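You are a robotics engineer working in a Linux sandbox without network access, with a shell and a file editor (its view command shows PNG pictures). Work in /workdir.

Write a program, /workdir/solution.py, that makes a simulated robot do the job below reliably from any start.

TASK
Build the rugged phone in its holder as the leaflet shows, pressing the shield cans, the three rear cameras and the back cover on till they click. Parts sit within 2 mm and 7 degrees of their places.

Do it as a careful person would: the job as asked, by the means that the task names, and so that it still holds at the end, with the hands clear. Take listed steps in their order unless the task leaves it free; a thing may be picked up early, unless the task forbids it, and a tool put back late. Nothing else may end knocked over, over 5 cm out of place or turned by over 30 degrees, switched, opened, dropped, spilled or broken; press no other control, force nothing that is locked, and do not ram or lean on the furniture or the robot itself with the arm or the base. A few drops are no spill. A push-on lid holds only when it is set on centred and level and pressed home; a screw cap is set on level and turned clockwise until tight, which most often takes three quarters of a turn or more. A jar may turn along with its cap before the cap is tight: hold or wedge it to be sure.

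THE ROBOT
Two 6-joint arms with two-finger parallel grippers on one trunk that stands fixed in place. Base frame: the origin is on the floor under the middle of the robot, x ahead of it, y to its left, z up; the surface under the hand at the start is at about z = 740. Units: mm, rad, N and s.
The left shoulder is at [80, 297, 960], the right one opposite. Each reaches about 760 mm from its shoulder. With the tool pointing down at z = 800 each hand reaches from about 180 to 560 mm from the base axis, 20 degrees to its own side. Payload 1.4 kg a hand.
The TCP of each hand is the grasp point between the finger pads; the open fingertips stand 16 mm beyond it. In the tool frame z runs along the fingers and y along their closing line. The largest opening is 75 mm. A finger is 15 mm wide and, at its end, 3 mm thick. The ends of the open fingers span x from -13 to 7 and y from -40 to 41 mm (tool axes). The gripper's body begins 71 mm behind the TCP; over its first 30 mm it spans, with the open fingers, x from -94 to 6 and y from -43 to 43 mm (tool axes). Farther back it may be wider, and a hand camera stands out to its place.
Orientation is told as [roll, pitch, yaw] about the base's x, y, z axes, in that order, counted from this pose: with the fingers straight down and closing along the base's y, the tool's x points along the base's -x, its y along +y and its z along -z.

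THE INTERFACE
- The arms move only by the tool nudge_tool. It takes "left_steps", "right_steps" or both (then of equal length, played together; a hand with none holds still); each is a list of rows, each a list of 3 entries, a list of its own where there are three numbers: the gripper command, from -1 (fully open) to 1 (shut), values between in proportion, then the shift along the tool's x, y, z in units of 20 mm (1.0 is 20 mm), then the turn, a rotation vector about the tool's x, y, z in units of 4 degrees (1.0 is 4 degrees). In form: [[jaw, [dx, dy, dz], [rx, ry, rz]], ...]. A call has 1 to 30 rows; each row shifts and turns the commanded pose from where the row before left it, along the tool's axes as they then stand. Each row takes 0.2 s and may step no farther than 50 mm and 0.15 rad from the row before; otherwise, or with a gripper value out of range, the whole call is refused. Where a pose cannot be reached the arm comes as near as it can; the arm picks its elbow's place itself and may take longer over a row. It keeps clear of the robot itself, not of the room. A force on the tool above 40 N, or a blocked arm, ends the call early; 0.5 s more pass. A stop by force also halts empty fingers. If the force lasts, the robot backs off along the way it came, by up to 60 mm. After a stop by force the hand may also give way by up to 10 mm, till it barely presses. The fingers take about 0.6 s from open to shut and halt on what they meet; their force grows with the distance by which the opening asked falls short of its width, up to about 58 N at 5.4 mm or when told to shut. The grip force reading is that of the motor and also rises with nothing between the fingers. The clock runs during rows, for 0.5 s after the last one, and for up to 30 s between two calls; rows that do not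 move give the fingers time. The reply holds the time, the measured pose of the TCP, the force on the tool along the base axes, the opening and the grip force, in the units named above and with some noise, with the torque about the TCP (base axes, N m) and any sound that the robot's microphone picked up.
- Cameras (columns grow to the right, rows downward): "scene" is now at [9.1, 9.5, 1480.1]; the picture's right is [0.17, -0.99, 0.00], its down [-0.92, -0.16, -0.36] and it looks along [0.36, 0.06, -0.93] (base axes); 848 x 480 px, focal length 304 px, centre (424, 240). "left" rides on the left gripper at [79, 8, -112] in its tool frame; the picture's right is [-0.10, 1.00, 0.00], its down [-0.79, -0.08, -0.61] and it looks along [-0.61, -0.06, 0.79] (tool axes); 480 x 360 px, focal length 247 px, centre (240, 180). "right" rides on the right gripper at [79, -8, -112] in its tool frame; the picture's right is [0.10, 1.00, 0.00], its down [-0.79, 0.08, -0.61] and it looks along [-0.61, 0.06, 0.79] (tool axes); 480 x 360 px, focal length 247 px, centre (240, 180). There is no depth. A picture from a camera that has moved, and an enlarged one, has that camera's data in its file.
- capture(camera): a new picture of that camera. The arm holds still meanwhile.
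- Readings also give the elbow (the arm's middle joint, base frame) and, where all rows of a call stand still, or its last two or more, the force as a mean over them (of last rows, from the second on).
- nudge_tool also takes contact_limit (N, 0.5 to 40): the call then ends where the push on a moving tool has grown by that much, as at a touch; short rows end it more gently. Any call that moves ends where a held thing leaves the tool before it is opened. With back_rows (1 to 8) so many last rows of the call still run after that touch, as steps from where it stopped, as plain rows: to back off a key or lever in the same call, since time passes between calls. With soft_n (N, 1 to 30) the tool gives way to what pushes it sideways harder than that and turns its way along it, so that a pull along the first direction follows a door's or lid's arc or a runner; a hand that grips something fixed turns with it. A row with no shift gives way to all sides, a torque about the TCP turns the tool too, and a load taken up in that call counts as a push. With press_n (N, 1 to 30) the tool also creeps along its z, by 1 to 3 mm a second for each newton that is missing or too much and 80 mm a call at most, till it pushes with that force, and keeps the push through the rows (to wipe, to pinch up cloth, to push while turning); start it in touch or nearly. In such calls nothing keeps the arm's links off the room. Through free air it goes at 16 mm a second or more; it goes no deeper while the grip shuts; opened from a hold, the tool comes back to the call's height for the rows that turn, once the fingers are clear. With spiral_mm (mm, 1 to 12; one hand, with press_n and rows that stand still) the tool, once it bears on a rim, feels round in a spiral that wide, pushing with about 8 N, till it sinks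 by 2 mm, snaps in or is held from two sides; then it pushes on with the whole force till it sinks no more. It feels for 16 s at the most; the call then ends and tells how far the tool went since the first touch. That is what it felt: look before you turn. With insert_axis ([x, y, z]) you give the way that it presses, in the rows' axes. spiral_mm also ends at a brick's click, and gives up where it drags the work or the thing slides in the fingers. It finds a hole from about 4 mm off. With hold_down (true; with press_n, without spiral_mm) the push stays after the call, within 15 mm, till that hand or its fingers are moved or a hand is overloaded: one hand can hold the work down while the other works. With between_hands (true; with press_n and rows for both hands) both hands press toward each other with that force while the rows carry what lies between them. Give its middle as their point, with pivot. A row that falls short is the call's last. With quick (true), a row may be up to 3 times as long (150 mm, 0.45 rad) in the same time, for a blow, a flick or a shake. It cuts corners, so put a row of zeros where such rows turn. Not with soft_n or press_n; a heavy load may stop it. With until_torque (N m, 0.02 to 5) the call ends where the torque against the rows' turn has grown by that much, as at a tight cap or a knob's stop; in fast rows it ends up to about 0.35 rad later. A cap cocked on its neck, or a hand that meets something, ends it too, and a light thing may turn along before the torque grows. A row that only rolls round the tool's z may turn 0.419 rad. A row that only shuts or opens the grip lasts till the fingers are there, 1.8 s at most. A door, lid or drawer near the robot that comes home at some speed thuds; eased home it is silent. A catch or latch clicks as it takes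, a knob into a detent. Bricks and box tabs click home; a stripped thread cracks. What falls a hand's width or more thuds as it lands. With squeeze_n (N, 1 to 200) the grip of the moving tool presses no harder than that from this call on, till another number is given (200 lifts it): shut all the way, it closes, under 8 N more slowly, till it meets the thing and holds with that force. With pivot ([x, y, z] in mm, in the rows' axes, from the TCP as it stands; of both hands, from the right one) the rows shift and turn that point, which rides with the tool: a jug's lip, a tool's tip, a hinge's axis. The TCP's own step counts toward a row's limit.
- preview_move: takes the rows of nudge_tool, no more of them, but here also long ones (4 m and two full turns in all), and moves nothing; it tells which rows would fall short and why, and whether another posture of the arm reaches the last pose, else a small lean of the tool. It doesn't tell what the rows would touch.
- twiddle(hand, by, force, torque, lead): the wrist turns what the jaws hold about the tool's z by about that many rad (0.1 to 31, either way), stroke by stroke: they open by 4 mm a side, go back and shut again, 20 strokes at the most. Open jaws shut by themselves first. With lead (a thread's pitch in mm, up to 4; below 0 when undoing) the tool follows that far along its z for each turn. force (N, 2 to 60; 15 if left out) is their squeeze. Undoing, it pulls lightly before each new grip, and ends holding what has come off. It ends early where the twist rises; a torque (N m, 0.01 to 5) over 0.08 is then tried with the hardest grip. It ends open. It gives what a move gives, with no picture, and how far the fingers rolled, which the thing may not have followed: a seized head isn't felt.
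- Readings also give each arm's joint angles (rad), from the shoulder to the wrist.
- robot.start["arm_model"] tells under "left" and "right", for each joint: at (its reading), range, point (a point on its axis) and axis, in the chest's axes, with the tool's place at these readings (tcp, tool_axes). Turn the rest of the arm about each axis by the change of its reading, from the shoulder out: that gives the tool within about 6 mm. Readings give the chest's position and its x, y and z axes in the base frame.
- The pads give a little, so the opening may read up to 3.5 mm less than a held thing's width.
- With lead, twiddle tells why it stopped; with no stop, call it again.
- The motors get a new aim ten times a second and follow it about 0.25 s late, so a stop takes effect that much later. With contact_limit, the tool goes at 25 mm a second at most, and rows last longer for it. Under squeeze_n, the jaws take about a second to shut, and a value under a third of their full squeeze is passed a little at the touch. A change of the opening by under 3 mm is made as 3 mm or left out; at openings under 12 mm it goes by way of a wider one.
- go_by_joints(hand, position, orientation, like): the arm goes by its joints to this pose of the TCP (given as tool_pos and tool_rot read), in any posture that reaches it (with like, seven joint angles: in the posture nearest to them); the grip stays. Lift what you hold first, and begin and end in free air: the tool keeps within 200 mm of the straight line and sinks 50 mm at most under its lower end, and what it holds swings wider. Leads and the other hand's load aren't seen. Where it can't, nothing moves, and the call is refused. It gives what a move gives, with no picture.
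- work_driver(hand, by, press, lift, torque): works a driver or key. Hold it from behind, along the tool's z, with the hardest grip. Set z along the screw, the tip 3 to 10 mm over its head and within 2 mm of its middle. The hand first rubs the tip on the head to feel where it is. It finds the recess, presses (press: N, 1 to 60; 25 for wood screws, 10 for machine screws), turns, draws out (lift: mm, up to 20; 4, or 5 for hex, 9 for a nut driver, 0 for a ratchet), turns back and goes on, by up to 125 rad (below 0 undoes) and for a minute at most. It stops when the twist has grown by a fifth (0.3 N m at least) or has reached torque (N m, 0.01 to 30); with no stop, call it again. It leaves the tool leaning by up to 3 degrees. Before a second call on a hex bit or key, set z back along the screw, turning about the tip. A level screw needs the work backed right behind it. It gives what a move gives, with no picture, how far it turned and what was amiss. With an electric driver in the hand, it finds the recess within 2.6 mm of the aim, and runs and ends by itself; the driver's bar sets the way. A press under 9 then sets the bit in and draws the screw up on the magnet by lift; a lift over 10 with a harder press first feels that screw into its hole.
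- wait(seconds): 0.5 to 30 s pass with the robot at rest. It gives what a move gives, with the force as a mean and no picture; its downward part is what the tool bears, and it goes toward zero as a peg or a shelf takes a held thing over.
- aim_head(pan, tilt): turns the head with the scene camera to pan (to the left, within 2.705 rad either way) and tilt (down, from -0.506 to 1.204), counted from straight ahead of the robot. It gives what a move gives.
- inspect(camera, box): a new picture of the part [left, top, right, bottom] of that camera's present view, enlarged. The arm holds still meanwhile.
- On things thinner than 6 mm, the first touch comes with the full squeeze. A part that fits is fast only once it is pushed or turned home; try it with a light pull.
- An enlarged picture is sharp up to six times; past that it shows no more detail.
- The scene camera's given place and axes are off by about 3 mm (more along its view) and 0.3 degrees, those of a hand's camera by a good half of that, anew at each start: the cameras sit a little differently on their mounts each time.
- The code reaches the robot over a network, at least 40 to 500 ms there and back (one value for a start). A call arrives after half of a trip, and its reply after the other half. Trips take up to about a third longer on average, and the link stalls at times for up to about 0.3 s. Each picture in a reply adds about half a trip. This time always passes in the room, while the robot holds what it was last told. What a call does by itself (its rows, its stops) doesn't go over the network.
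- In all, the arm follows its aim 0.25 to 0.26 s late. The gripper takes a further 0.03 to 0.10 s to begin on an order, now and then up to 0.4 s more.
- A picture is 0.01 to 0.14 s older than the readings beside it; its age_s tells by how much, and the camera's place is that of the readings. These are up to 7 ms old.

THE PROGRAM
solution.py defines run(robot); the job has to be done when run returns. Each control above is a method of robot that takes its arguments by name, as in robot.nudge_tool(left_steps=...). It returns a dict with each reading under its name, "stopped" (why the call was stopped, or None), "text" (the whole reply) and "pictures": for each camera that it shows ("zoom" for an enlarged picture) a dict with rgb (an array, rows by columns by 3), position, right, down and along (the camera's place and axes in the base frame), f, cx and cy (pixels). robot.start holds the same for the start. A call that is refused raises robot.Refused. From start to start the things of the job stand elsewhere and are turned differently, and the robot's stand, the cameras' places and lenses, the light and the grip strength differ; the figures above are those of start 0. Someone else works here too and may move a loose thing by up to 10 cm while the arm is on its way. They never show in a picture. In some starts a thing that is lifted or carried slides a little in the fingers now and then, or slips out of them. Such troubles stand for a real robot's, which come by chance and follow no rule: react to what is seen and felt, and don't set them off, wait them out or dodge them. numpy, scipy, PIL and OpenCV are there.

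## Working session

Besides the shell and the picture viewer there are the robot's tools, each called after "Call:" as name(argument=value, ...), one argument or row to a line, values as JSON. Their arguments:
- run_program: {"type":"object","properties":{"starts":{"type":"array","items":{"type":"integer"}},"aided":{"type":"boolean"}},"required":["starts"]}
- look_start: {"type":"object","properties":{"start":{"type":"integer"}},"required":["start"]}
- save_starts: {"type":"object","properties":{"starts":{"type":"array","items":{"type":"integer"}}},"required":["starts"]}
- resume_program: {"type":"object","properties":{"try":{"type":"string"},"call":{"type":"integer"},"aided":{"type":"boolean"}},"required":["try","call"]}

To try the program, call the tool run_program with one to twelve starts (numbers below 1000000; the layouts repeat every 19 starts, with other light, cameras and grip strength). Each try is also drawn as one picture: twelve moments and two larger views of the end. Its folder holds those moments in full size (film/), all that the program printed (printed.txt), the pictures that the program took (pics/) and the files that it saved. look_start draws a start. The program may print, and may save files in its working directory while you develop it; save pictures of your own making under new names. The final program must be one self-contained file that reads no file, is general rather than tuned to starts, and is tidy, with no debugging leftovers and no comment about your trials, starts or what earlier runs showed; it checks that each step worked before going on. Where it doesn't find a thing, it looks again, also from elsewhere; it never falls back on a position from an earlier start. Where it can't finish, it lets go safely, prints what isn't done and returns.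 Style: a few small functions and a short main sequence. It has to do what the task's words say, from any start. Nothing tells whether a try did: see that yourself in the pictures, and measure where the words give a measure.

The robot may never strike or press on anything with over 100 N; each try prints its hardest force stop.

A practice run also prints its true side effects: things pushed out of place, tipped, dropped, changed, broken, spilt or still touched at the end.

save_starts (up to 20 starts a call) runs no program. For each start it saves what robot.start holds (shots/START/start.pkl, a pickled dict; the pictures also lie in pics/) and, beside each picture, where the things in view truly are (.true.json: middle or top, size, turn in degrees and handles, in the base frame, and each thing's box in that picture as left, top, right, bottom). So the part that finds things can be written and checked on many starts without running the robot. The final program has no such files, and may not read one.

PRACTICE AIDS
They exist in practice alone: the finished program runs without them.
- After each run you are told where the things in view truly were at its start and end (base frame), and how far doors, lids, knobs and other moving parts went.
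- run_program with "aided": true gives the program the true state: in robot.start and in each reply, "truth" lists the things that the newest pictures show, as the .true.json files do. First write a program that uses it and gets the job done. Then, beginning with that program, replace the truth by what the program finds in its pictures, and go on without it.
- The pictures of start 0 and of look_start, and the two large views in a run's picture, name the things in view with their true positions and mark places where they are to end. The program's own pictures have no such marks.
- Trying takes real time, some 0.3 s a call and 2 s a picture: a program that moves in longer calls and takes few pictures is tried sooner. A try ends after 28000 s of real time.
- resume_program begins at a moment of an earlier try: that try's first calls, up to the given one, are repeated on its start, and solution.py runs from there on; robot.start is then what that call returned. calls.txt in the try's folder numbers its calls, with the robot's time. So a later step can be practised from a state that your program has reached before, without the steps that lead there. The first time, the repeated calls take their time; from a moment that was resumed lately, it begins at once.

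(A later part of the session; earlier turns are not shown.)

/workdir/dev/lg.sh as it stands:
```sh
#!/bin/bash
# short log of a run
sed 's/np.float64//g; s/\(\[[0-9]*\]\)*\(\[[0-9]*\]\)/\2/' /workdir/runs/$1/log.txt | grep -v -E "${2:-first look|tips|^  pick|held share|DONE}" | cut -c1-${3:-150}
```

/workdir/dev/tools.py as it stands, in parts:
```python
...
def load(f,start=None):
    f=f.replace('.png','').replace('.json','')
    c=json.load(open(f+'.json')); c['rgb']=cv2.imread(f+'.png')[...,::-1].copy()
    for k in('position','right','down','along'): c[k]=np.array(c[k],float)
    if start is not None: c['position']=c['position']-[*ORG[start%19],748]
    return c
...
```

```bash
cd /workdir && cat dev/t17.py; cat dev/e19.py; dev/lg.sh 034_start22 'tips|first look' 170 | head -150
```

```text
exec(open('/workdir/dev/lib.py').read())
BR={0:(-194,197,-20),1:(-154,355,93),2:(-156,341,157),3:(-171,247,78),4:(-81,145,175),5:(-22,338,-64),6:(-215,200,-35),7:(-178,342,118),8:(-161,260,-106),9:(-172,184,122),10:(-201,140,-126),11:(-170,285,-139),12:(-19,315,120),13:(-190,258,178),14:(-46,177,73),15:(-161,295,136),16:(-176,339,47),17:(-179,203,135),18:(-182,219,-129)}
class Fake:
    Refused=KeyError
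    def __init__(s,n): s.start=pickle.load(open('/workdir/shots/%d/start.pkl'%n,'rb'))
    def go_by_joints(s,**k): return s.start
def fake_arms(n):
    r=Fake(n); arms=[Arm(r,'left'),Arm(r,'right')]
    for a in arms: a.errors[9:12]=[*ORG[n],748]
    return arms
if __name__=='__main__':
  for n in map(int,sys.argv[1:]):
    arms=fake_arms(n); where={k:flat(x,y,FOAM,yaw) for k,(x,y,_,_,yaw) in KIT.items()}
    where['camera bracket']=flat(*BR[n][:2],3*(n in(4,9))+6*(n==14),BR[n][2]+90); where['back cover']=flat(-150,0,0,37*n)
    out=[]; t=time.time()
    for name in PARTS:
        place,base=PARTS[name][:2]; goal=(where[base] if base else np.eye(4))@pose(place)
        things=[(BOARD,np.eye(4)),(FRAME,np.eye(4))]+[(SHAPES[k],T) for k,T in where.items() if k!=name]
        txt=name[:9]+':'
        for leg in range(3):
            try: g,to=plan(arms,name,where[name],goal,things)
            except Failed as e: txt+='FAIL'; where[name]=goal; break
            txt+='%s%d/%d c%.1f g%g,%g'%(g.arm.side[0],g.yaw,g.tilt,g.cost,*g.gaps); where[name]=to
            if to is goal: break
            txt+=' VIA(%d,%d,%d) '%(*to[:2,3],yaw_of(to))
        out.append(txt)
    print(n,round(time.time()-t),' | '.join(out))
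def run(robot):
    rng=np.random.default_rng(int(robot.start['left_tool_pos'][0]*10)); out=[]
    A,B=Arm(robot,'left'),Arm(robot,'right'); B.park()
    for trial in range(16):
        x,y,yaw,tilt=[(410,140,0,5),(545,10,-80,35),(545,-10,0,30),(480,100,-90,10)][trial%4]
        H=hand_pose((x+rng.uniform(-10,0),y+rng.uniform(0,20),790),yaw,tilt)
        A.go(hand_pose((460,330,790),rng.uniform(-80,60),10),820)
        h=[4,10][trial//4%2]
        A.go(above(H,h),820)
        err=lambda h:(A.pose()[:3,3]-H[:3,3]-(0,0,h))
        first=err(h)
        for rep,mode in enumerate(rng.permutation(['one','kalman','step']*2)):
            if mode=='one':
                A.come_down(H,18+h); out.append((trial,rep,mode,h,first,err(0)))
                continue
            A.come_down(above(H,h)); e=err(h); cmd=A.column(A.reach(above(H,h))-np.r_[SLACK,np.zeros(5)],[0])[0]
            q=A.reach(H)-np.r_[SLACK,np.zeros(5)]
            hs=h*np.array([0.85,0.6,0.35,0.15,0.05,0,0])
            if mode=='kalman': c=A.column(q,hs)
            else: c=q+np.outer(hs,A.rise(q))+(A.last-A.q)
            A.send([*c,q+A.drag[:,0]]); A.turret=A.q[0]+SLACK
            out.append((trial,rep,mode,h,e,err(0)))
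    pickle.dump(out,open('out.pkl','wb'))
_tr=Arm.trailed
def tr(self,command,way): self.last=command; _tr(self,command,way)
Arm.trailed=tr
[2]mat scene [409.22  -7.3  749.47] 0.02 0.66
mount right [ -80. -180.   36.] [ 0.96 -1.83 -1.41] 0.83
[3]  search back cover [-124.4    0.     0. ] 0.399 [-145.94   36.92    0.  ] 150
mount left [-80. 200.  36.] [ 0.43 -0.88  4.95] 0.64
[7]   examined back cover [0.84 0.2  0.62 0.15] [-144.95   37.23   -0.45] 148.6 lean 0.6 evidence 0.68
[8]   level 0.82 [-145.04   37.36   -0.03] 148.6
[9]  search camera bracket [-132.  160.    0.] 0.239 [-172.    246.92    0.  ] 168
[13]   examined camera bracket [0.56 0.   0.43 0.  ] [-170.38  246.95   -0.28] 168.1 lean 0.2 evidence 0.51
[14]   level 0.56 [-170.53  246.96   -0.01] 168.1
main board left 0 5 cost 0.2 [22, 12]  clock 84.9
[15]    follow 0.74 [-0.1  -0.05  0.  ] [ 0. -0.  0.] | 0.75 [-0.1  -0.05  0.  ] [ 0. -0.  0.] 
  pick 0 0 share 0.69 off [-0.89  1.62 11.27] [-0.4   0.46 -0.15] dz 11.15
  pick 0 1 share 0.69 off [1.17 1.47 0.65] [ 0.35  0.09 -0.1 ] dz 0.76
  pick 0 2 share 0.69 off [-1.24 -0.46  0.18] [0.16 0.14 0.13] dz 0.07
  pick 0 3 share 0.69 off [ 1.25 -0.65  0.08] [-0.15 -0.02  0.01] dz 0.19
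  pick 0 4 share 0.69 off [-0.14 -0.78 -0.11] [-0.26 -0.07  0.01] dz -0.12
[16]    follow 0.73 [0.05 0.06 0.01] [-0.1 -0.1  0. ] | 0.73 [0.05 0.06 0.01] [-0.1 -0.1  0. ] 
  pick 1 0 share 0.69 off [-0.33 -1.01 -0.17] [-0.21  0.06 -0.04] dz -0.2
  gripped 34.0 of 35 in hand [0.13 1.11 0.01] [ 0.2  -0.06 -0.01]
[17]    follow 0.71 [ 0.15 -0.02  0.15] [-0.  -0.2  0.1] | 0.71 [ 0.07 -0.02  0.25] [-0.  -0.2  0.1] 
[18]    follow 0.69 [ 0.09 -0.03  0.22] [-0.1 -0.1  0. ] | 0.68 [-0.05 -0.01  0.41] [-0.  0.  0.] 
  down 0 rim 7.9 seen [0.04 0.32 1.06] [-0.1  0.4  0. ] F [ 1.9 -2.   6.2] snapped False width 34.0
[19]    follow 0.68 [-0.37 -0.05 -0.29] [ 0.3 -0.1  0.1] | 0.7 [-0.24 -0.07 -0.49] [ 0.2 -0.3  0. ] 
  left [-0.33  0.27  0.77] [0.1 0.3 0.1]
DONE main board 121
headphone socket left 270 5 cost 0.2 [22, 12]  clock 123.0
[20]    follow 0.83 [-0.08 -0.44 -0.  ] [ 0.  -0.  -0.2] | 0.83 [-0.08 -0.44 -0.  ] [ 0.  -0.  -0.2] 
  pick 0 0 share 0.55 off [ 3.68 -0.66 14.22] [-0.04 -0.39  0.38] dz 14.49
  pick 0 1 share 0.55 off [-0.02  0.52  1.48] [0.13 0.27 0.  ] dz 1.47
  pick 0 2 share 0.55 off [0.13 0.38 0.3 ] [-0.06 -0.14 -0.15] dz 0.31
[21]    follow 0.8 [-0.03 -0.14 -0.  ] [0.  0.  0.2] | 0.8 [-0.03 -0.14 -0.  ] [0.  0.  0.2] 
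  pick 1 0 share 0.55 off [-0.51  0.46  0.25] [-0.1  -0.18 -0.26] dz 0.21
  gripped 13.9 of 15 in hand [ 0.91 -0.54 -0.33] [0.13 0.17 0.16]
[22]    follow 0.73 [-0.   -0.07 -0.  ] [ 0.1 -0.2  0.1] | 0.73 [ 0.05 -0.07 -0.07] [ 0.1 -0.3  0.1] 
[23]    follow 0.67 [-0.02 -0.07 -0.  ] [ 0.1 -0.2 -0.1] | 0.66 [-0.33 -0.09  0.35] [-0.   0.2 -0.1] 
  down 0 rim 4.5 seen [-0.39 -0.01 -0.62] [-0.3 -0.  -0. ] F [-2.1  2.5  4.9] snapped False width 13.9
[24]    follow 0.85 [0.2  0.16 0.  ] [-1.7  0.5 -0.4] | 0.84 [0.21 0.39 0.42] [-1.9  0.6 -0.5] 
  left [-0.19  0.15 -0.62] [-2.   0.4 -0.4]
DONE headphone socket 157
earpiece left 270 5 cost 0.45 [22, 8]  clock 159.4
[25]    follow 0.97 [-0.2  -0.11  0.  ] [-0.1  0.  -0.1] | 0.97 [-0.2  -0.11  0.  ] [-0.1  0.  -0.1] 
  pick 0 0 share 0.82 off [ 2.02  1.21 15.62] [ 0.16 -0.16  0.27] dz 15.73
  pick 0 1 share 0.82 off [ 0.67 -0.31  0.54] [ 0.    0.05 -0.12] dz 0.59
  pick 0 2 share 0.82 off [ 1.11 -0.28 -0.33] [-0.13 -0.06  0.22] dz -0.23
[26]    follow 0.89 [-0.07 -0.07  0.  ] [-0.1  0.   0.6] | 0.9 [-0.07 -0.06  0.  ] [-0.1  0.   0.6] 
  pick 1 0 share 0.83 off [ 0.89  0.57 -0.44] [-0.16  0.06 -0.24] dz -0.36
  gripped 19.0 of 20 in hand [-0.93 -0.67  0.46] [ 0.14 -0.06  0.25]
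[27]    follow 0.89 [ 0.02 -0.05 -0.01] [ 0.1 -0.7 -0.1] | 0.88 [ 0.45 -0.04 -0.57] [ 0.1 -1.3 -0.1] 
[28]    follow 0.66 [-0.02 -0.05  0.01] [ 0.1 -0.6 -0.1] | 0.66 [-0.38 -0.05  0.49] [ 0.1 -0.6 -0.1] 
  down 0 rim 4.4 seen [0.03 0.26 0.25] [-0.1  0.1  0.3] F [ 1.6 -1.2  5.7] snapped False width 19.0
[29]    follow 0.53 [-0.04  0.05  0.01] [-1.7 -0.1 -0.2] | 0.56 [-0.11  0.29  0.4 ] [-1.8 -0.1 -0.2] 
  left [-0.02  0.31  0.26] [-1.8 -0.1  0.1]
DONE earpiece 192
selfie camera left 270 5 cost 0.2 [22, 12]  clock 194.0
[30]    follow 0.77 [-0.13 -0.26 -0.  ] [0.  0.  0.1] | 0.77 [-0.13 -0.26 -0.  ] [0.  0.  0.1] 
  pick 0 0 share 0.61 off [ 0.54  1.41 15.97] [-0.   -0.15  0.19] dz 15.96
  pick 0 1 share 0.61 off [ 0.19 -0.29 -0.42] [-0.13 -0.09  0.19] dz -0.4
[31]    follow 0.73 [ 0.01  0.13 -0.  ] [ 0.  -0.   0.1] | 0.74 [ 0.01  0.13 -0.  ] [ 0.  -0.   0.1] 
  pick 1 0 share 0.58 off [ 0.42 -0.43 -0.73] [-0.23 -0.09  0.1 ] dz -0.69
  pick 1 1 share 0.58 off [ 0.06  0.2  -0.1 ] [ 0.04 -0.04 -0.01] dz -0.09
[32]    follow 0.81 [-0.09 -0.27 -0.  ] [ 0.  -0.  -0.2] | 0.81 [-0.09 -0.27 -0.  ] [ 0.  -0.  -0.2] 
  pick 2 0 share 0.58 off [-0.39  0.35 -0.25] [ 0.01 -0.05  0.22] dz -0.28
  gripped 10.9 of 12 in hand [ 0.45 -0.24  0.35] [ 0.12  0.05 -0.33]
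[33]    follow 0.33 [ 0.08 -0.    0.01] [ 0.  -0.  -0.1] | 0.32 [ 0.58 -0.01  0.65] [-0.   0.1  0.1] 
[34]    follow 0.02 [-0.02 -0.01 -0.  ] [0. 0. 0.] | 0.0 [-18.61  -0.95  13.36] [0.  0.7 0. ] 
  down 0 rim 4.3 seen [ 0.42 -0.17  0.78] [-0.3  0.1  0.3] F [ 0.6 -1.3  6.7] snapped False width 10.9
[35]    follow 0.18 [ 0.42 -0.11  0.01] [0.1 0.6 0.1] | 0.29 [-1.79  1.85 -0.52] [-0.2  0.1 -0. ] 
FAILED selfie camera the selfie camera is not where it was [('left', 24.1, False), ('right', 75.1, False)]
[36]  search selfie camera [26.42 73.83  0.  ] 0.43 [17.92 56.55 22.08] -84
[40]   examined selfie camera [0.54 0.5  0.54 0.5 ] [19.25 55.02 18.57] 90.2 lean 4.1 evidence -0.08
[41]  search selfie camera [ 0 90  0] 0.438 [18.95 55.03 19.57] -90
[45]   examined selfie camera [0.48 0.5  0.49 0.49] [14.74 52.21 27.65] 2.2 lean 4.6 evidence -0.2
[46]  search selfie camera [  0 -90   0] 0.354 [18.14 50.98 19.59] -90
[50]   examined selfie camera [0.42 0.42 0.42 0.42] [18.31 50.74 17.94] 0.0 lean 9.7 evidence -0.1
[51]  search selfie camera [-150   90    0] 0.269 [-39.27  63.08  19.9 ] -84
[55]   examined selfie camera [0.55 0.57 0.57 0.57] [-37.07  53.08  38.33] 7.7 lean 34.9 evidence -0.26
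[56]  search selfie camera [  0 260   0] 0.217 [-99.09 320.79  16.25] -90
[60]   examined selfie camera [0.25 0.25 0.26 0.25] [-97.43 322.61  10.19] 0.4 lean 17.0 evidence -0.22
[61]  search selfie camera [-150  -90    0] 0.226 [ -95.13 -192.29    9.25] -78
[65]   examined selfie camera [0.54 0.54 0.54 0.56] [ -93.38 -191.61    6.14] 4.3 lean 17.9 evidence -0.38
[66]  search selfie camera [-150  260    0] 0.316 [-101.18  320.22   13.55] -90
[70]   examined selfie camera [0.16 0.16 0.15 0.15] [-100.72  322.83   12.72] -1.3 lean 11.5 evidence -0.28
[71]  search selfie camera [   0 -260    0] 0.173 [  -8.46 -310.      0.  ] -162
[75]   examined selfie camera [0. 0. 0. 0.] [  -0.51 -312.81  -14.63] 18.0 lean 20.0 evidence 0.0
[76]  search selfie camera [-150 -260    0] 0.19 [-139.4  -260.52    9.3 ] -6
[80]   examined selfie camera [0. 0. 0. 0.] [-130.81 -254.46   -8.89] -6.0 lean 0.0 evidence 0.0
GAVE UP the selfie camera is not to be found
```

```bash
cd /workdir && cat dev/e15.py; ls runs/035_start38 runs/036_start38 runs/037_start38; head -c 3500 runs/035_start38/log.txt; echo; head -c 2500 runs/035_start38/printed.txt; grep -l "preview" runs/*/calls.txt; cat dev/e16.py dev/e17.py dev/e18.py
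```

```text
def run(robot):
    A=Arm(robot,'left'); rng=np.random.default_rng(1); out=[]
    A.go(hand_pose((330,297,860),0,0))
    while len(out)<260:
        H=hand_pose((rng.uniform(170,330),rng.uniform(100,460),750+rng.choice([0,0,14,50,120,210])),rng.uniform(-100,100),rng.choice([0,5,10,20,30]))
        cam=(H@A.mount)[:3,3]
        if cam[0]>200 or not strain(A,[H])[0]<np.inf: continue
        s=step_of(TIPS@inv(A.aim)@H@inv(TIPS))
        r=robot.preview_move(left_steps=[[-1,list(s[:3]/20),list(np.degrees(s[3:])/4)]])
        out.append((H,cam,A.angles(H)[0][0],r['text']))
    pickle.dump(out,open('prev.pkl','wb'))
runs/035_start38:
calls.txt
film
film.png
log.txt
printed.txt
solution.py

runs/036_start38:
calls.txt
film
film.png
pics
printed.txt
solution.py

runs/037_start38:
calls.txt
film
film.png
printed.txt
solution.py
clock: 63.8
left_tool_pos: [226.9, 267.2, 825.4]
left_tool_rot: [0.005, -0.086, 0.223]
left_force: [2.1, -1.3, -0.7]
left_wrist_torque: [0.0, -0.02, 0.05]
left_width: 75.0
left_gripper_force: 0.1
left_joint angles: [0.138, -0.105, 0.0, 2.573, 0.595, 1.606, 0.36]
left_elbow: [51.9, 301.0, 1223.1]
left hand out of reach, approached as far as the arm can: row 3 (row 3: the arm would meet the robot's body; short by 16.0 mm and 0.0 rad)
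right_tool_pos: [251.1, -401.2, 964.8]
right_tool_rot: [-0.001, 0.003, -0.005]
right_force: [0.6, -0.7, 0.1]
right_wrist_torque: [0.02, -0.01, -0.03]
right_width: 75.0
right_gripper_force: 0.0
right_joint angles: [-0.405, -0.056, 0.0, 1.941, 1.258, 1.574, -0.4]
right_elbow: [65.1, -302.1, 1224.0]
left joints allow a turn about the tool's z of: [0.0, -1.222]
chest position: [-0.1, 0.1, 960.1]
chest axes: [[1.0, 0.0, 0.0], [0.0, 1.0, 0.0], [0.0, 0.0, 1.0]]
None ['stopped', 'text', 'clock', 'left_tool_pos', 'left_tool_rot', 'left_force', 'left_wrist_torque', 'left_width', 'left_gripper_force', 'left_joint angles', 'left_elbow', 'left hand out of reach, approached as far as the arm can', 'right_tool_pos', 'right_tool_rot', 'right_force', 'right_wrist_torque', 'right_width', 'right_gripper_force', 'right_joint angles', 'right_elbow', "left joints allow a turn about the tool's z of", 'chest position', 'chest axes', 'pictures', 'arm_model']

runs/021_start0/calls.txt
runs/030_start3/calls.txt
def run(robot):
    bench=resumed(robot,14,'back cover',{'back cover':flat(-152.3,57.1,0,-69.9)})
    name='back cover'
    move(bench,name,bench.goal(name))
    goal = bench.goal(name)
    arm, hand = best_hand(bench.arms, carry(goal, (0, 0, extent(name)[2])), (-5, 0, 0))
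    say('hand',arm.side,yaw_of(hand),lean_of(hand))
    bench.take(arm)
    arm.jaw, arm.snapped = 0, False
    arm.go(above(hand, 10))
    look_at(bench, arm, name, bench.where[name])
    arm.come_down(hand, push=3)
    q = arm.q
    try:
        for force in (4, 8, 12, 16, 20, 24, 28, 32, 36):
            arm.send(arm.bearing(q, [force - 2, force, force]))
            p=arm.pose()[:3,3]-hand[:3,3]; lag=step_of(inv(arm.reading)@arm.aim)
            views=look_at(bench, arm, name, bench.where[name]) if 0 else [arm.view()]
            sh,_=place_camera(views,bench.things(),(),0)
            say('  press', arm.side, force, p, 'seen', (views[0].T@inv(arm.mount))[:3,3]-hand[:3,3], round(sh,2), 'lag',lag[:3],np.degrees(lag[3:]), 'F', arm.force, arm.snapped)
            if arm.snapped:
                break
        arm.send(arm.bearing(q, [force / 2, 0]))
    except Stopped as why:
        say('  stopped', why, arm.snapped, arm.reply['text'])
    arm.lift(14)
    share = see(bench, arm, name, (2, 2, 1, 2, 2, 3),5)
    say('  pressed', round(share, 2), brief(inv(goal) @ bench.where[name]))
def run(robot):
    bench=resumed(robot,14,None)
    name='back cover'
    goal = bench.goal(name)
    arm, hand = best_hand(bench.arms, carry(goal, (0, 0, extent(name)[2])), (-5, 0, 0))
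    bench.take(arm)
    def report(tag):
        p=arm.pose()[:3,3]-hand[:3,3]; lag=step_of(inv(arm.reading)@arm.aim)
        views=[arm.view()]
        sh,_=place_camera(views,bench.things(),(),40)
        say('  press', tag, p, 'seen', (views[0].T@inv(arm.mount))[:3,3]-hand[:3,3], round(sh,2), 'lag',lag[:3],np.degrees(lag[3:]), 'F', arm.force, (arm.command-arm.q))
    for mode in ('bearing','press_n'):
        arm.jaw, arm.snapped = 0, False
        arm.go(above(hand, 10))
        look_at(bench, arm, name, bench.where[name])
        arm.come_down(hand, push=3)
        q = arm.q
        try:
            if mode=='bearing':
                arm.send(arm.bearing(q, [4,8,12,16,20,24]))
                for force in (26, 28, 30, 32):
                    arm.send(arm.bearing(q, [force - 2, force-1, force, force]))
                    say(arm.reply['text']); report(force)
                arm.command=arm.column(q,[3],1)[0]; arm.reset(); say(arm.reply['text']); report('reset')
            else:
                down=(arm.reading@inv(TIPS))[:3,:3].T@[0,0,-1]
                for f in (12,20,30):
                    arm.note(robot.nudge_tool(left_steps=[[1,[0,0,0],[0,0,0]]]*10,press_n=f,insert_axis=list(down)))
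                    say(arm.reply['text'])
                    report(('n',f))
                arm.command=arm.column(q,[3],1)[0]; arm.reset(); say(arm.reply['text']); report('reset')
        except (Stopped,robot.Refused) as why:
            say('  stopped', why, arm.snapped, arm.reply['text'])
            report('after')
        arm.lift(14)
        report('lifted')
def run(robot):
    say(robot.start['text']); say(robot.start['stopped'], list(robot.start))
```

```bash
cd /workdir && python3 - <<'E'
import pickle,numpy as np,collections,re
o=pickle.load(open('runs/030_start3/prev.pkl','rb'))
c=collections.Counter(re.sub(r'[-\d.]+','#',t[3]) for t in o)
for k,v in c.most_common(10): print(v,k[:600]);print()
print(o[0][3])
E
head -5 runs/030_start3/calls.txt | cut -c1-300; tail -3 runs/030_start3/calls.txt | cut -c1-300
```

```text
172 every row is in reach

69 left hand would fall short: row # (row #: the arm would meet the robot's body; short by # mm and # rad; no clear posture reaches the last pose from here; it does with the tool turned by [#, #, #] rad about the base axes)

18 left hand would fall short: row # (row #: the arm would meet the robot's body; short by # mm and # rad; no clear posture reaches the last pose from here)

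1 left hand would fall short: row # (row #: the arm would meet the robot's body; short by # mm and # rad; another posture of the arm reaches the last pose)

every row is in reach
1 1.0 s go_by_joints
2 2.1 s go_by_joints
3 7.4 s nudge_tool
4 7.8 s preview_move
5 8.3 s preview_move
261 132.1 s preview_move
262 132.6 s preview_move
263 133.1 s preview_move
```

```bash
cd /workdir && cat dev/show.py dev/t28.py; python3 dev/show.py 034_start22 33 34 35 -e; cat dev/lib.py
```

```text
# usage: show.py run n1 n2 ... : draws the located part in the saved views
exec(open('/workdir/dev/lib.py').read())
def loadloc(run,n):
    d=pickle.load(open(glob.glob('/workdir/runs/%s/loc%03d.pkl'%(run if '_' in run else run+'*',int(n)))[0],'rb')); vs=[]
    for v in d['views']:
        w=View(dict(rgb=cv2.imdecode(v['jpg'],1),f=v['f'],cx=v['centre'][0]+.5,cy=v['centre'][1]+.5),v['T'],v.get('enlarged',v['f']>300)); w.free=cv2.imdecode(v['free'],0); vs.append(w)
    d['views']=vs; return d
if __name__=='__main__':
    ims=[]; a=sys.argv[2:]; wide='-w' in a; plain='-p' in a; env='-e' in a
    for n in [x for x in a if x[0]!='-']:
        d=loadloc(sys.argv[1],n)
        for v in d['views'] if wide else d['views'][-1:]:
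            es=[] if plain else [Edges(v,[(SHAPES[d['name'][0]],d['T'])],d['others'])]+([Edges(v,d['others'],[(SHAPES[d['name'][0]],d['T'])])] if env else [])
            im=draw(v,es,s=640/v.rgb.shape[1]); cv2.putText(im,'%s %s %.2f'%(n,d['name'][0],d['share']),(5,18),0,.6,(0,255,255),2); ims.append(im)
    sheet(ims,min(len(ims),2 if len(ims)<5 else 3),'/workdir/v/a.png')
exec(open('/workdir/dev/show.py').read().split("if __name__")[0])
import re
for run in sys.argv[1:]:
    for l in open('/workdir/runs/%s/log.txt'%run):
        m=re.match(r'.*\[(\d+)\]  (left|pressed)',l)
        if not m: continue
        d=loadloc(run,m.group(1)); n=d['name'][0]; S=SHAPES[n]
        out='%s %-18s %-7s old %.2f'%(m.group(1),n,m.group(2),d['share'])
        for spread,reach in (((1,1,0.5,2,2,3),3),((1.5,1.5,1,4,4,4),3)):
            T,sh=locate(S,d['guess'],d['views'],d['others'],spread,reach)
            s=step_of(inv(d['T'])@T)
            out+=' | %.2f %s %s'%(sh,s[:3].round(1),np.degrees(s[3:]).round(0))
        out+=' ev %.2f'%evidence(S,T,d['views'][1:],d['others'])
        print(out)
import glob,json,pickle,os,sys,time
for f in sorted(glob.glob('/workdir/src/[a-x]_*.py')): exec(compile(open(f).read(),f,'exec'))
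np.set_printoptions(precision=2,suppress=True,linewidth=160)
ORG={0:(410,86),1:(560,-64),2:(510,-14),3:(410,-14),4:(460,86),5:(460,86),6:(510,-14),7:(460,86),8:(460,36),9:(510,86),10:(410,86),11:(460,-14),12:(560,136),13:(410,86),14:(510,36),15:(510,-14),16:(460,36),17:(510,136),18:(510,86)}
def loadpic(f):
    f=f.replace('.png','').replace('.json','')
    c=json.load(open(f+'.json')); c['rgb']=cv2.imread(f+'.png')[...,::-1].copy(); return c
def loadview(f,start):
    c=loadpic(f); v=View(c,pose(-np.array([*ORG[start%19],748.]))@camera_pose(c)); v.name=f; return v
def kit_things(skip=()):
    return [(BOARD,np.eye(4)),(FRAME,np.eye(4))]+[(SHAPES[n],flat(k[0],k[1],FOAM,k[4])) for n,k in KIT.items() if n in SHAPES and n not in skip and n!='camera bracket']
def draw(view,edges,s=2,reach=3):
    im=cv2.resize(view.rgb.astype(np.uint8)[...,::-1],None,fx=s,fy=s,interpolation=cv2.INTER_CUBIC)
    m=cv2.resize(view.free,im.shape[1::-1],interpolation=cv2.INTER_NEAREST)==0
    im[m]=im[m]//2+np.array([60,0,60],np.uint8)
    for e in edges:
        if not len(e.points): continue
        f,st=peaks(e.responses(reach),np.zeros(len(e.points)),1.0)
        for p,ok in zip(view.pixels(e.points),(st>.35)&(abs(f)<1.2)):
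            cv2.circle(im,tuple(np.rint(((p+.5)*s-.5)*16).astype(int)),16,(0,255,0) if ok else (0,0,255),-1,cv2.LINE_AA,4)
    return im
def sheet(ims,cols,out):
    h=max(i.shape[0] for i in ims); w=max(i.shape[1] for i in ims)
    M=np.zeros((-(-len(ims)//cols)*h,cols*w,3),np.uint8)
    for k,i in enumerate(ims): M[k//cols*h:k//cols*h+i.shape[0],k%cols*w:k%cols*w+i.shape[1]]=i
    cv2.imwrite(out,M)
def rectify(v,T,x0,x1,y0,y1,s=8,grid=5,gain=1.):
    # picture right = +x, up = +y in the frame T
    xs=np.arange(x0,x1,1/s)+.5/s; ys=np.arange(y1,y0,-1/s)-.5/s
    P=np.stack(np.broadcast_arrays(xs[None,:],ys[:,None],0.),-1)
    im=np.clip(v.sample(v.pixels(carry(T,P)))*gain,0,255).astype(np.uint8)[...,::-1].copy()
    for x in range(int(np.ceil(x0/grid))*grid,int(x1)+1,grid):
        for y in range(int(np.ceil(y0/grid))*grid,int(y1)+1,grid):
            cv2.circle(im,(int((x-x0)*s),int((y1-y)*s)),1,(0,255,0) if x%10 or y%10 else (0,0,255),-1)
        if x%10==0: cv2.putText(im,str(x),(int((x-x0)*s)-8,12),0,0.4,(0,255,255),1)
    for y in range(int(np.ceil(y0/10))*10,int(y1)+1,10): cv2.putText(im,str(y),(0,int((y1-y)*s)+4),0,0.4,(0,255,255),1)
    return im
def say(*a):
    if VERBOSE: print(*a)
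VERBOSE=True
def brief(T):
    s=step_of(T); return '%s %s'%(s[:3],np.degrees(s[3:]).round(1))
```

View /workdir/v/a.png

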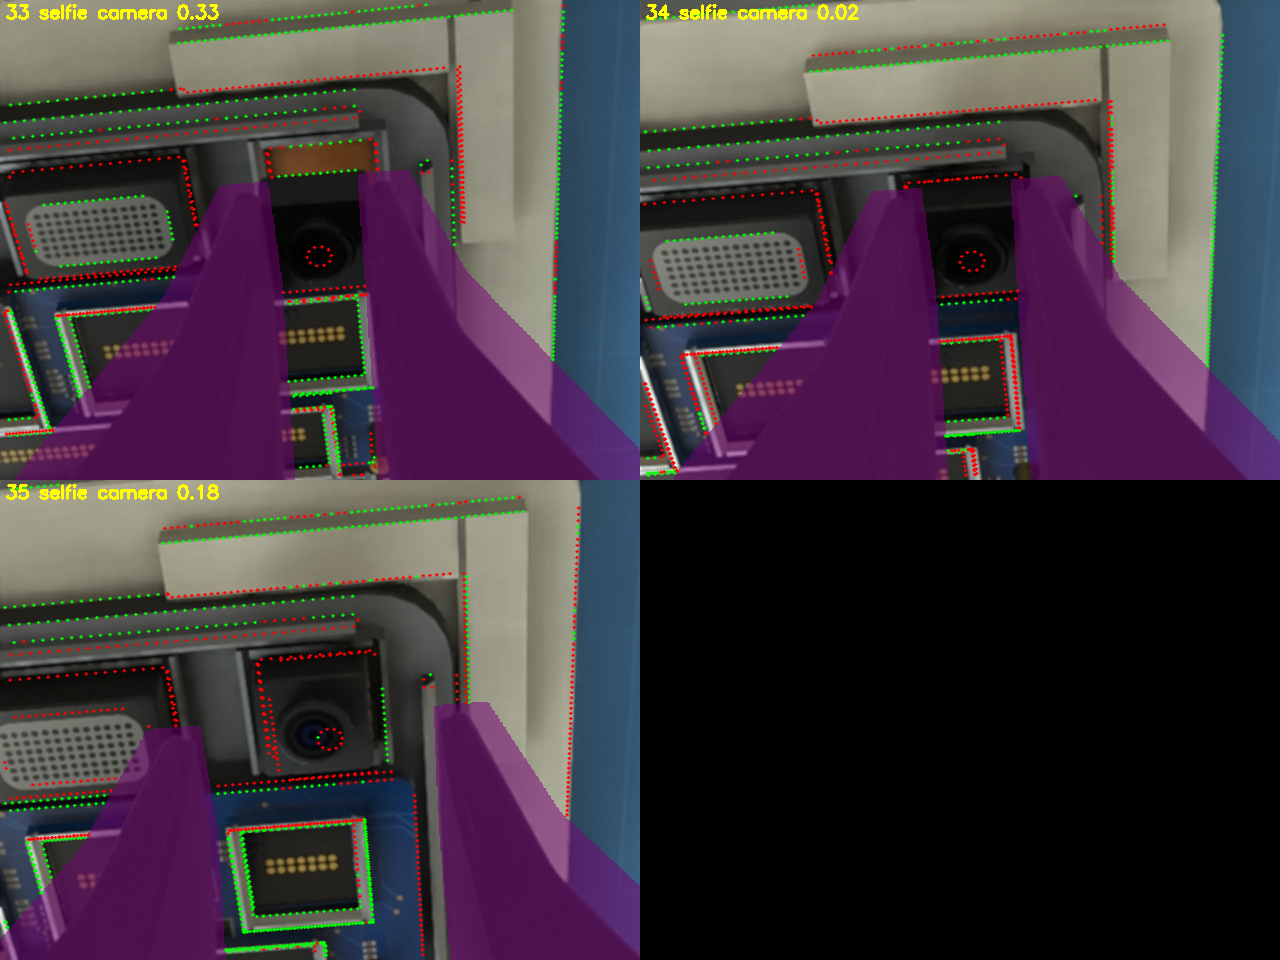

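```bash
cd /workdir && grep -rh -i "commanded pose" runs/*/printed.txt runs/*/log.txt runs/*/calls.txt 2>/dev/null | cut -c1-400 | head; grep -rh -i "^stopped\|  stopped" runs/*/printed.txt runs/*/log.txt | cut -c1-300 | sort | uniq -c | head -20; grep -rh "^sound\|heard\|snap" runs/*/printed.txt | cut -c1-200 | sort | uniq -c | head; cat runs/034_start38/printed.txt | head -20
```

```text
   press 30 stopped in row 4 (left hand): the arm was blocked (hand on something outside); the commanded pose is now the measured one [ 1.03 -8.05 19.49] [ 1.9 -0.1  6.6] [  4. 237.   1. -60.   9.   5.]
   press 30 stopped in row 4 (right hand): the arm was blocked (hand on something outside); the commanded pose is now the measured one [ 0.59 -7.45 17.41] [2.9 1.9 6.3] [ -1. 200. 106. -28.  32.  -1.]
   press 36 stopped in row 4 (left hand): the arm was blocked (hand on something outside); the commanded pose is now the measured one [ 0.26 -7.34 12.69] [-3.   2.4  4. ] [ -3. 312. -49. 114.   5. -13.]
   press 30 stopped in row 4 (right hand): the arm was blocked (hand on something outside); the commanded pose is now the measured one [ -1.15 -12.09  15.29] [6.5 3.7 5.1] [ -1. 193.  96. -60.  11.   2.]
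  stopped stopped in row 3 (left hand): the arm was blocked (hand on something outside); the commanded pose is now the measured one False
  stopped stopped in row 4 (left hand): the arm was blocked (hand on something outside); the commanded pose is now the measured one False clock: 1160.9
stopped in row 4 (left hand): the arm was blocked (hand on something outside); the commanded pose is now the measured one
      1   stopped stopped in row 3 (left hand): the arm was blocked (hand on something outside); the commanded pose is now the measured one False
      1   stopped stopped in row 4 (left hand): the arm was blocked (hand on something outside); the commanded pose is now the measured one False clock: 1160.9
      1 Stopped because the battery does not go in. Not fitted: battery, charging coil, back cover.
      1 Stopped because the earpiece is not to be found. Not fitted: earpiece, selfie camera, long shield can, short shield can, large camera, medium camera, small camera, camera bracket, loudspeaker, vibration motor, sim reader, charge port board, port guard, far antenna strip, near antenna strip, battery,
      1 Stopped because the near antenna strip is not to be found. Not fitted: near antenna strip, battery, charging coil, back cover.
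      1 Stopped because the selfie camera is not to be found. Not fitted: selfie camera, long shield can, short shield can, large camera, medium camera, small camera, camera bracket, loudspeaker, vibration motor, sim reader, charge port board, port guard, far antenna strip, near antenna strip, battery, char
      1 stopped in row 4 (left hand): the arm was blocked (hand on something outside); the commanded pose is now the measured one
Stopped because the near antenna strip is not to be found. Not fitted: near antenna strip, battery, charging coil, back cover.
```

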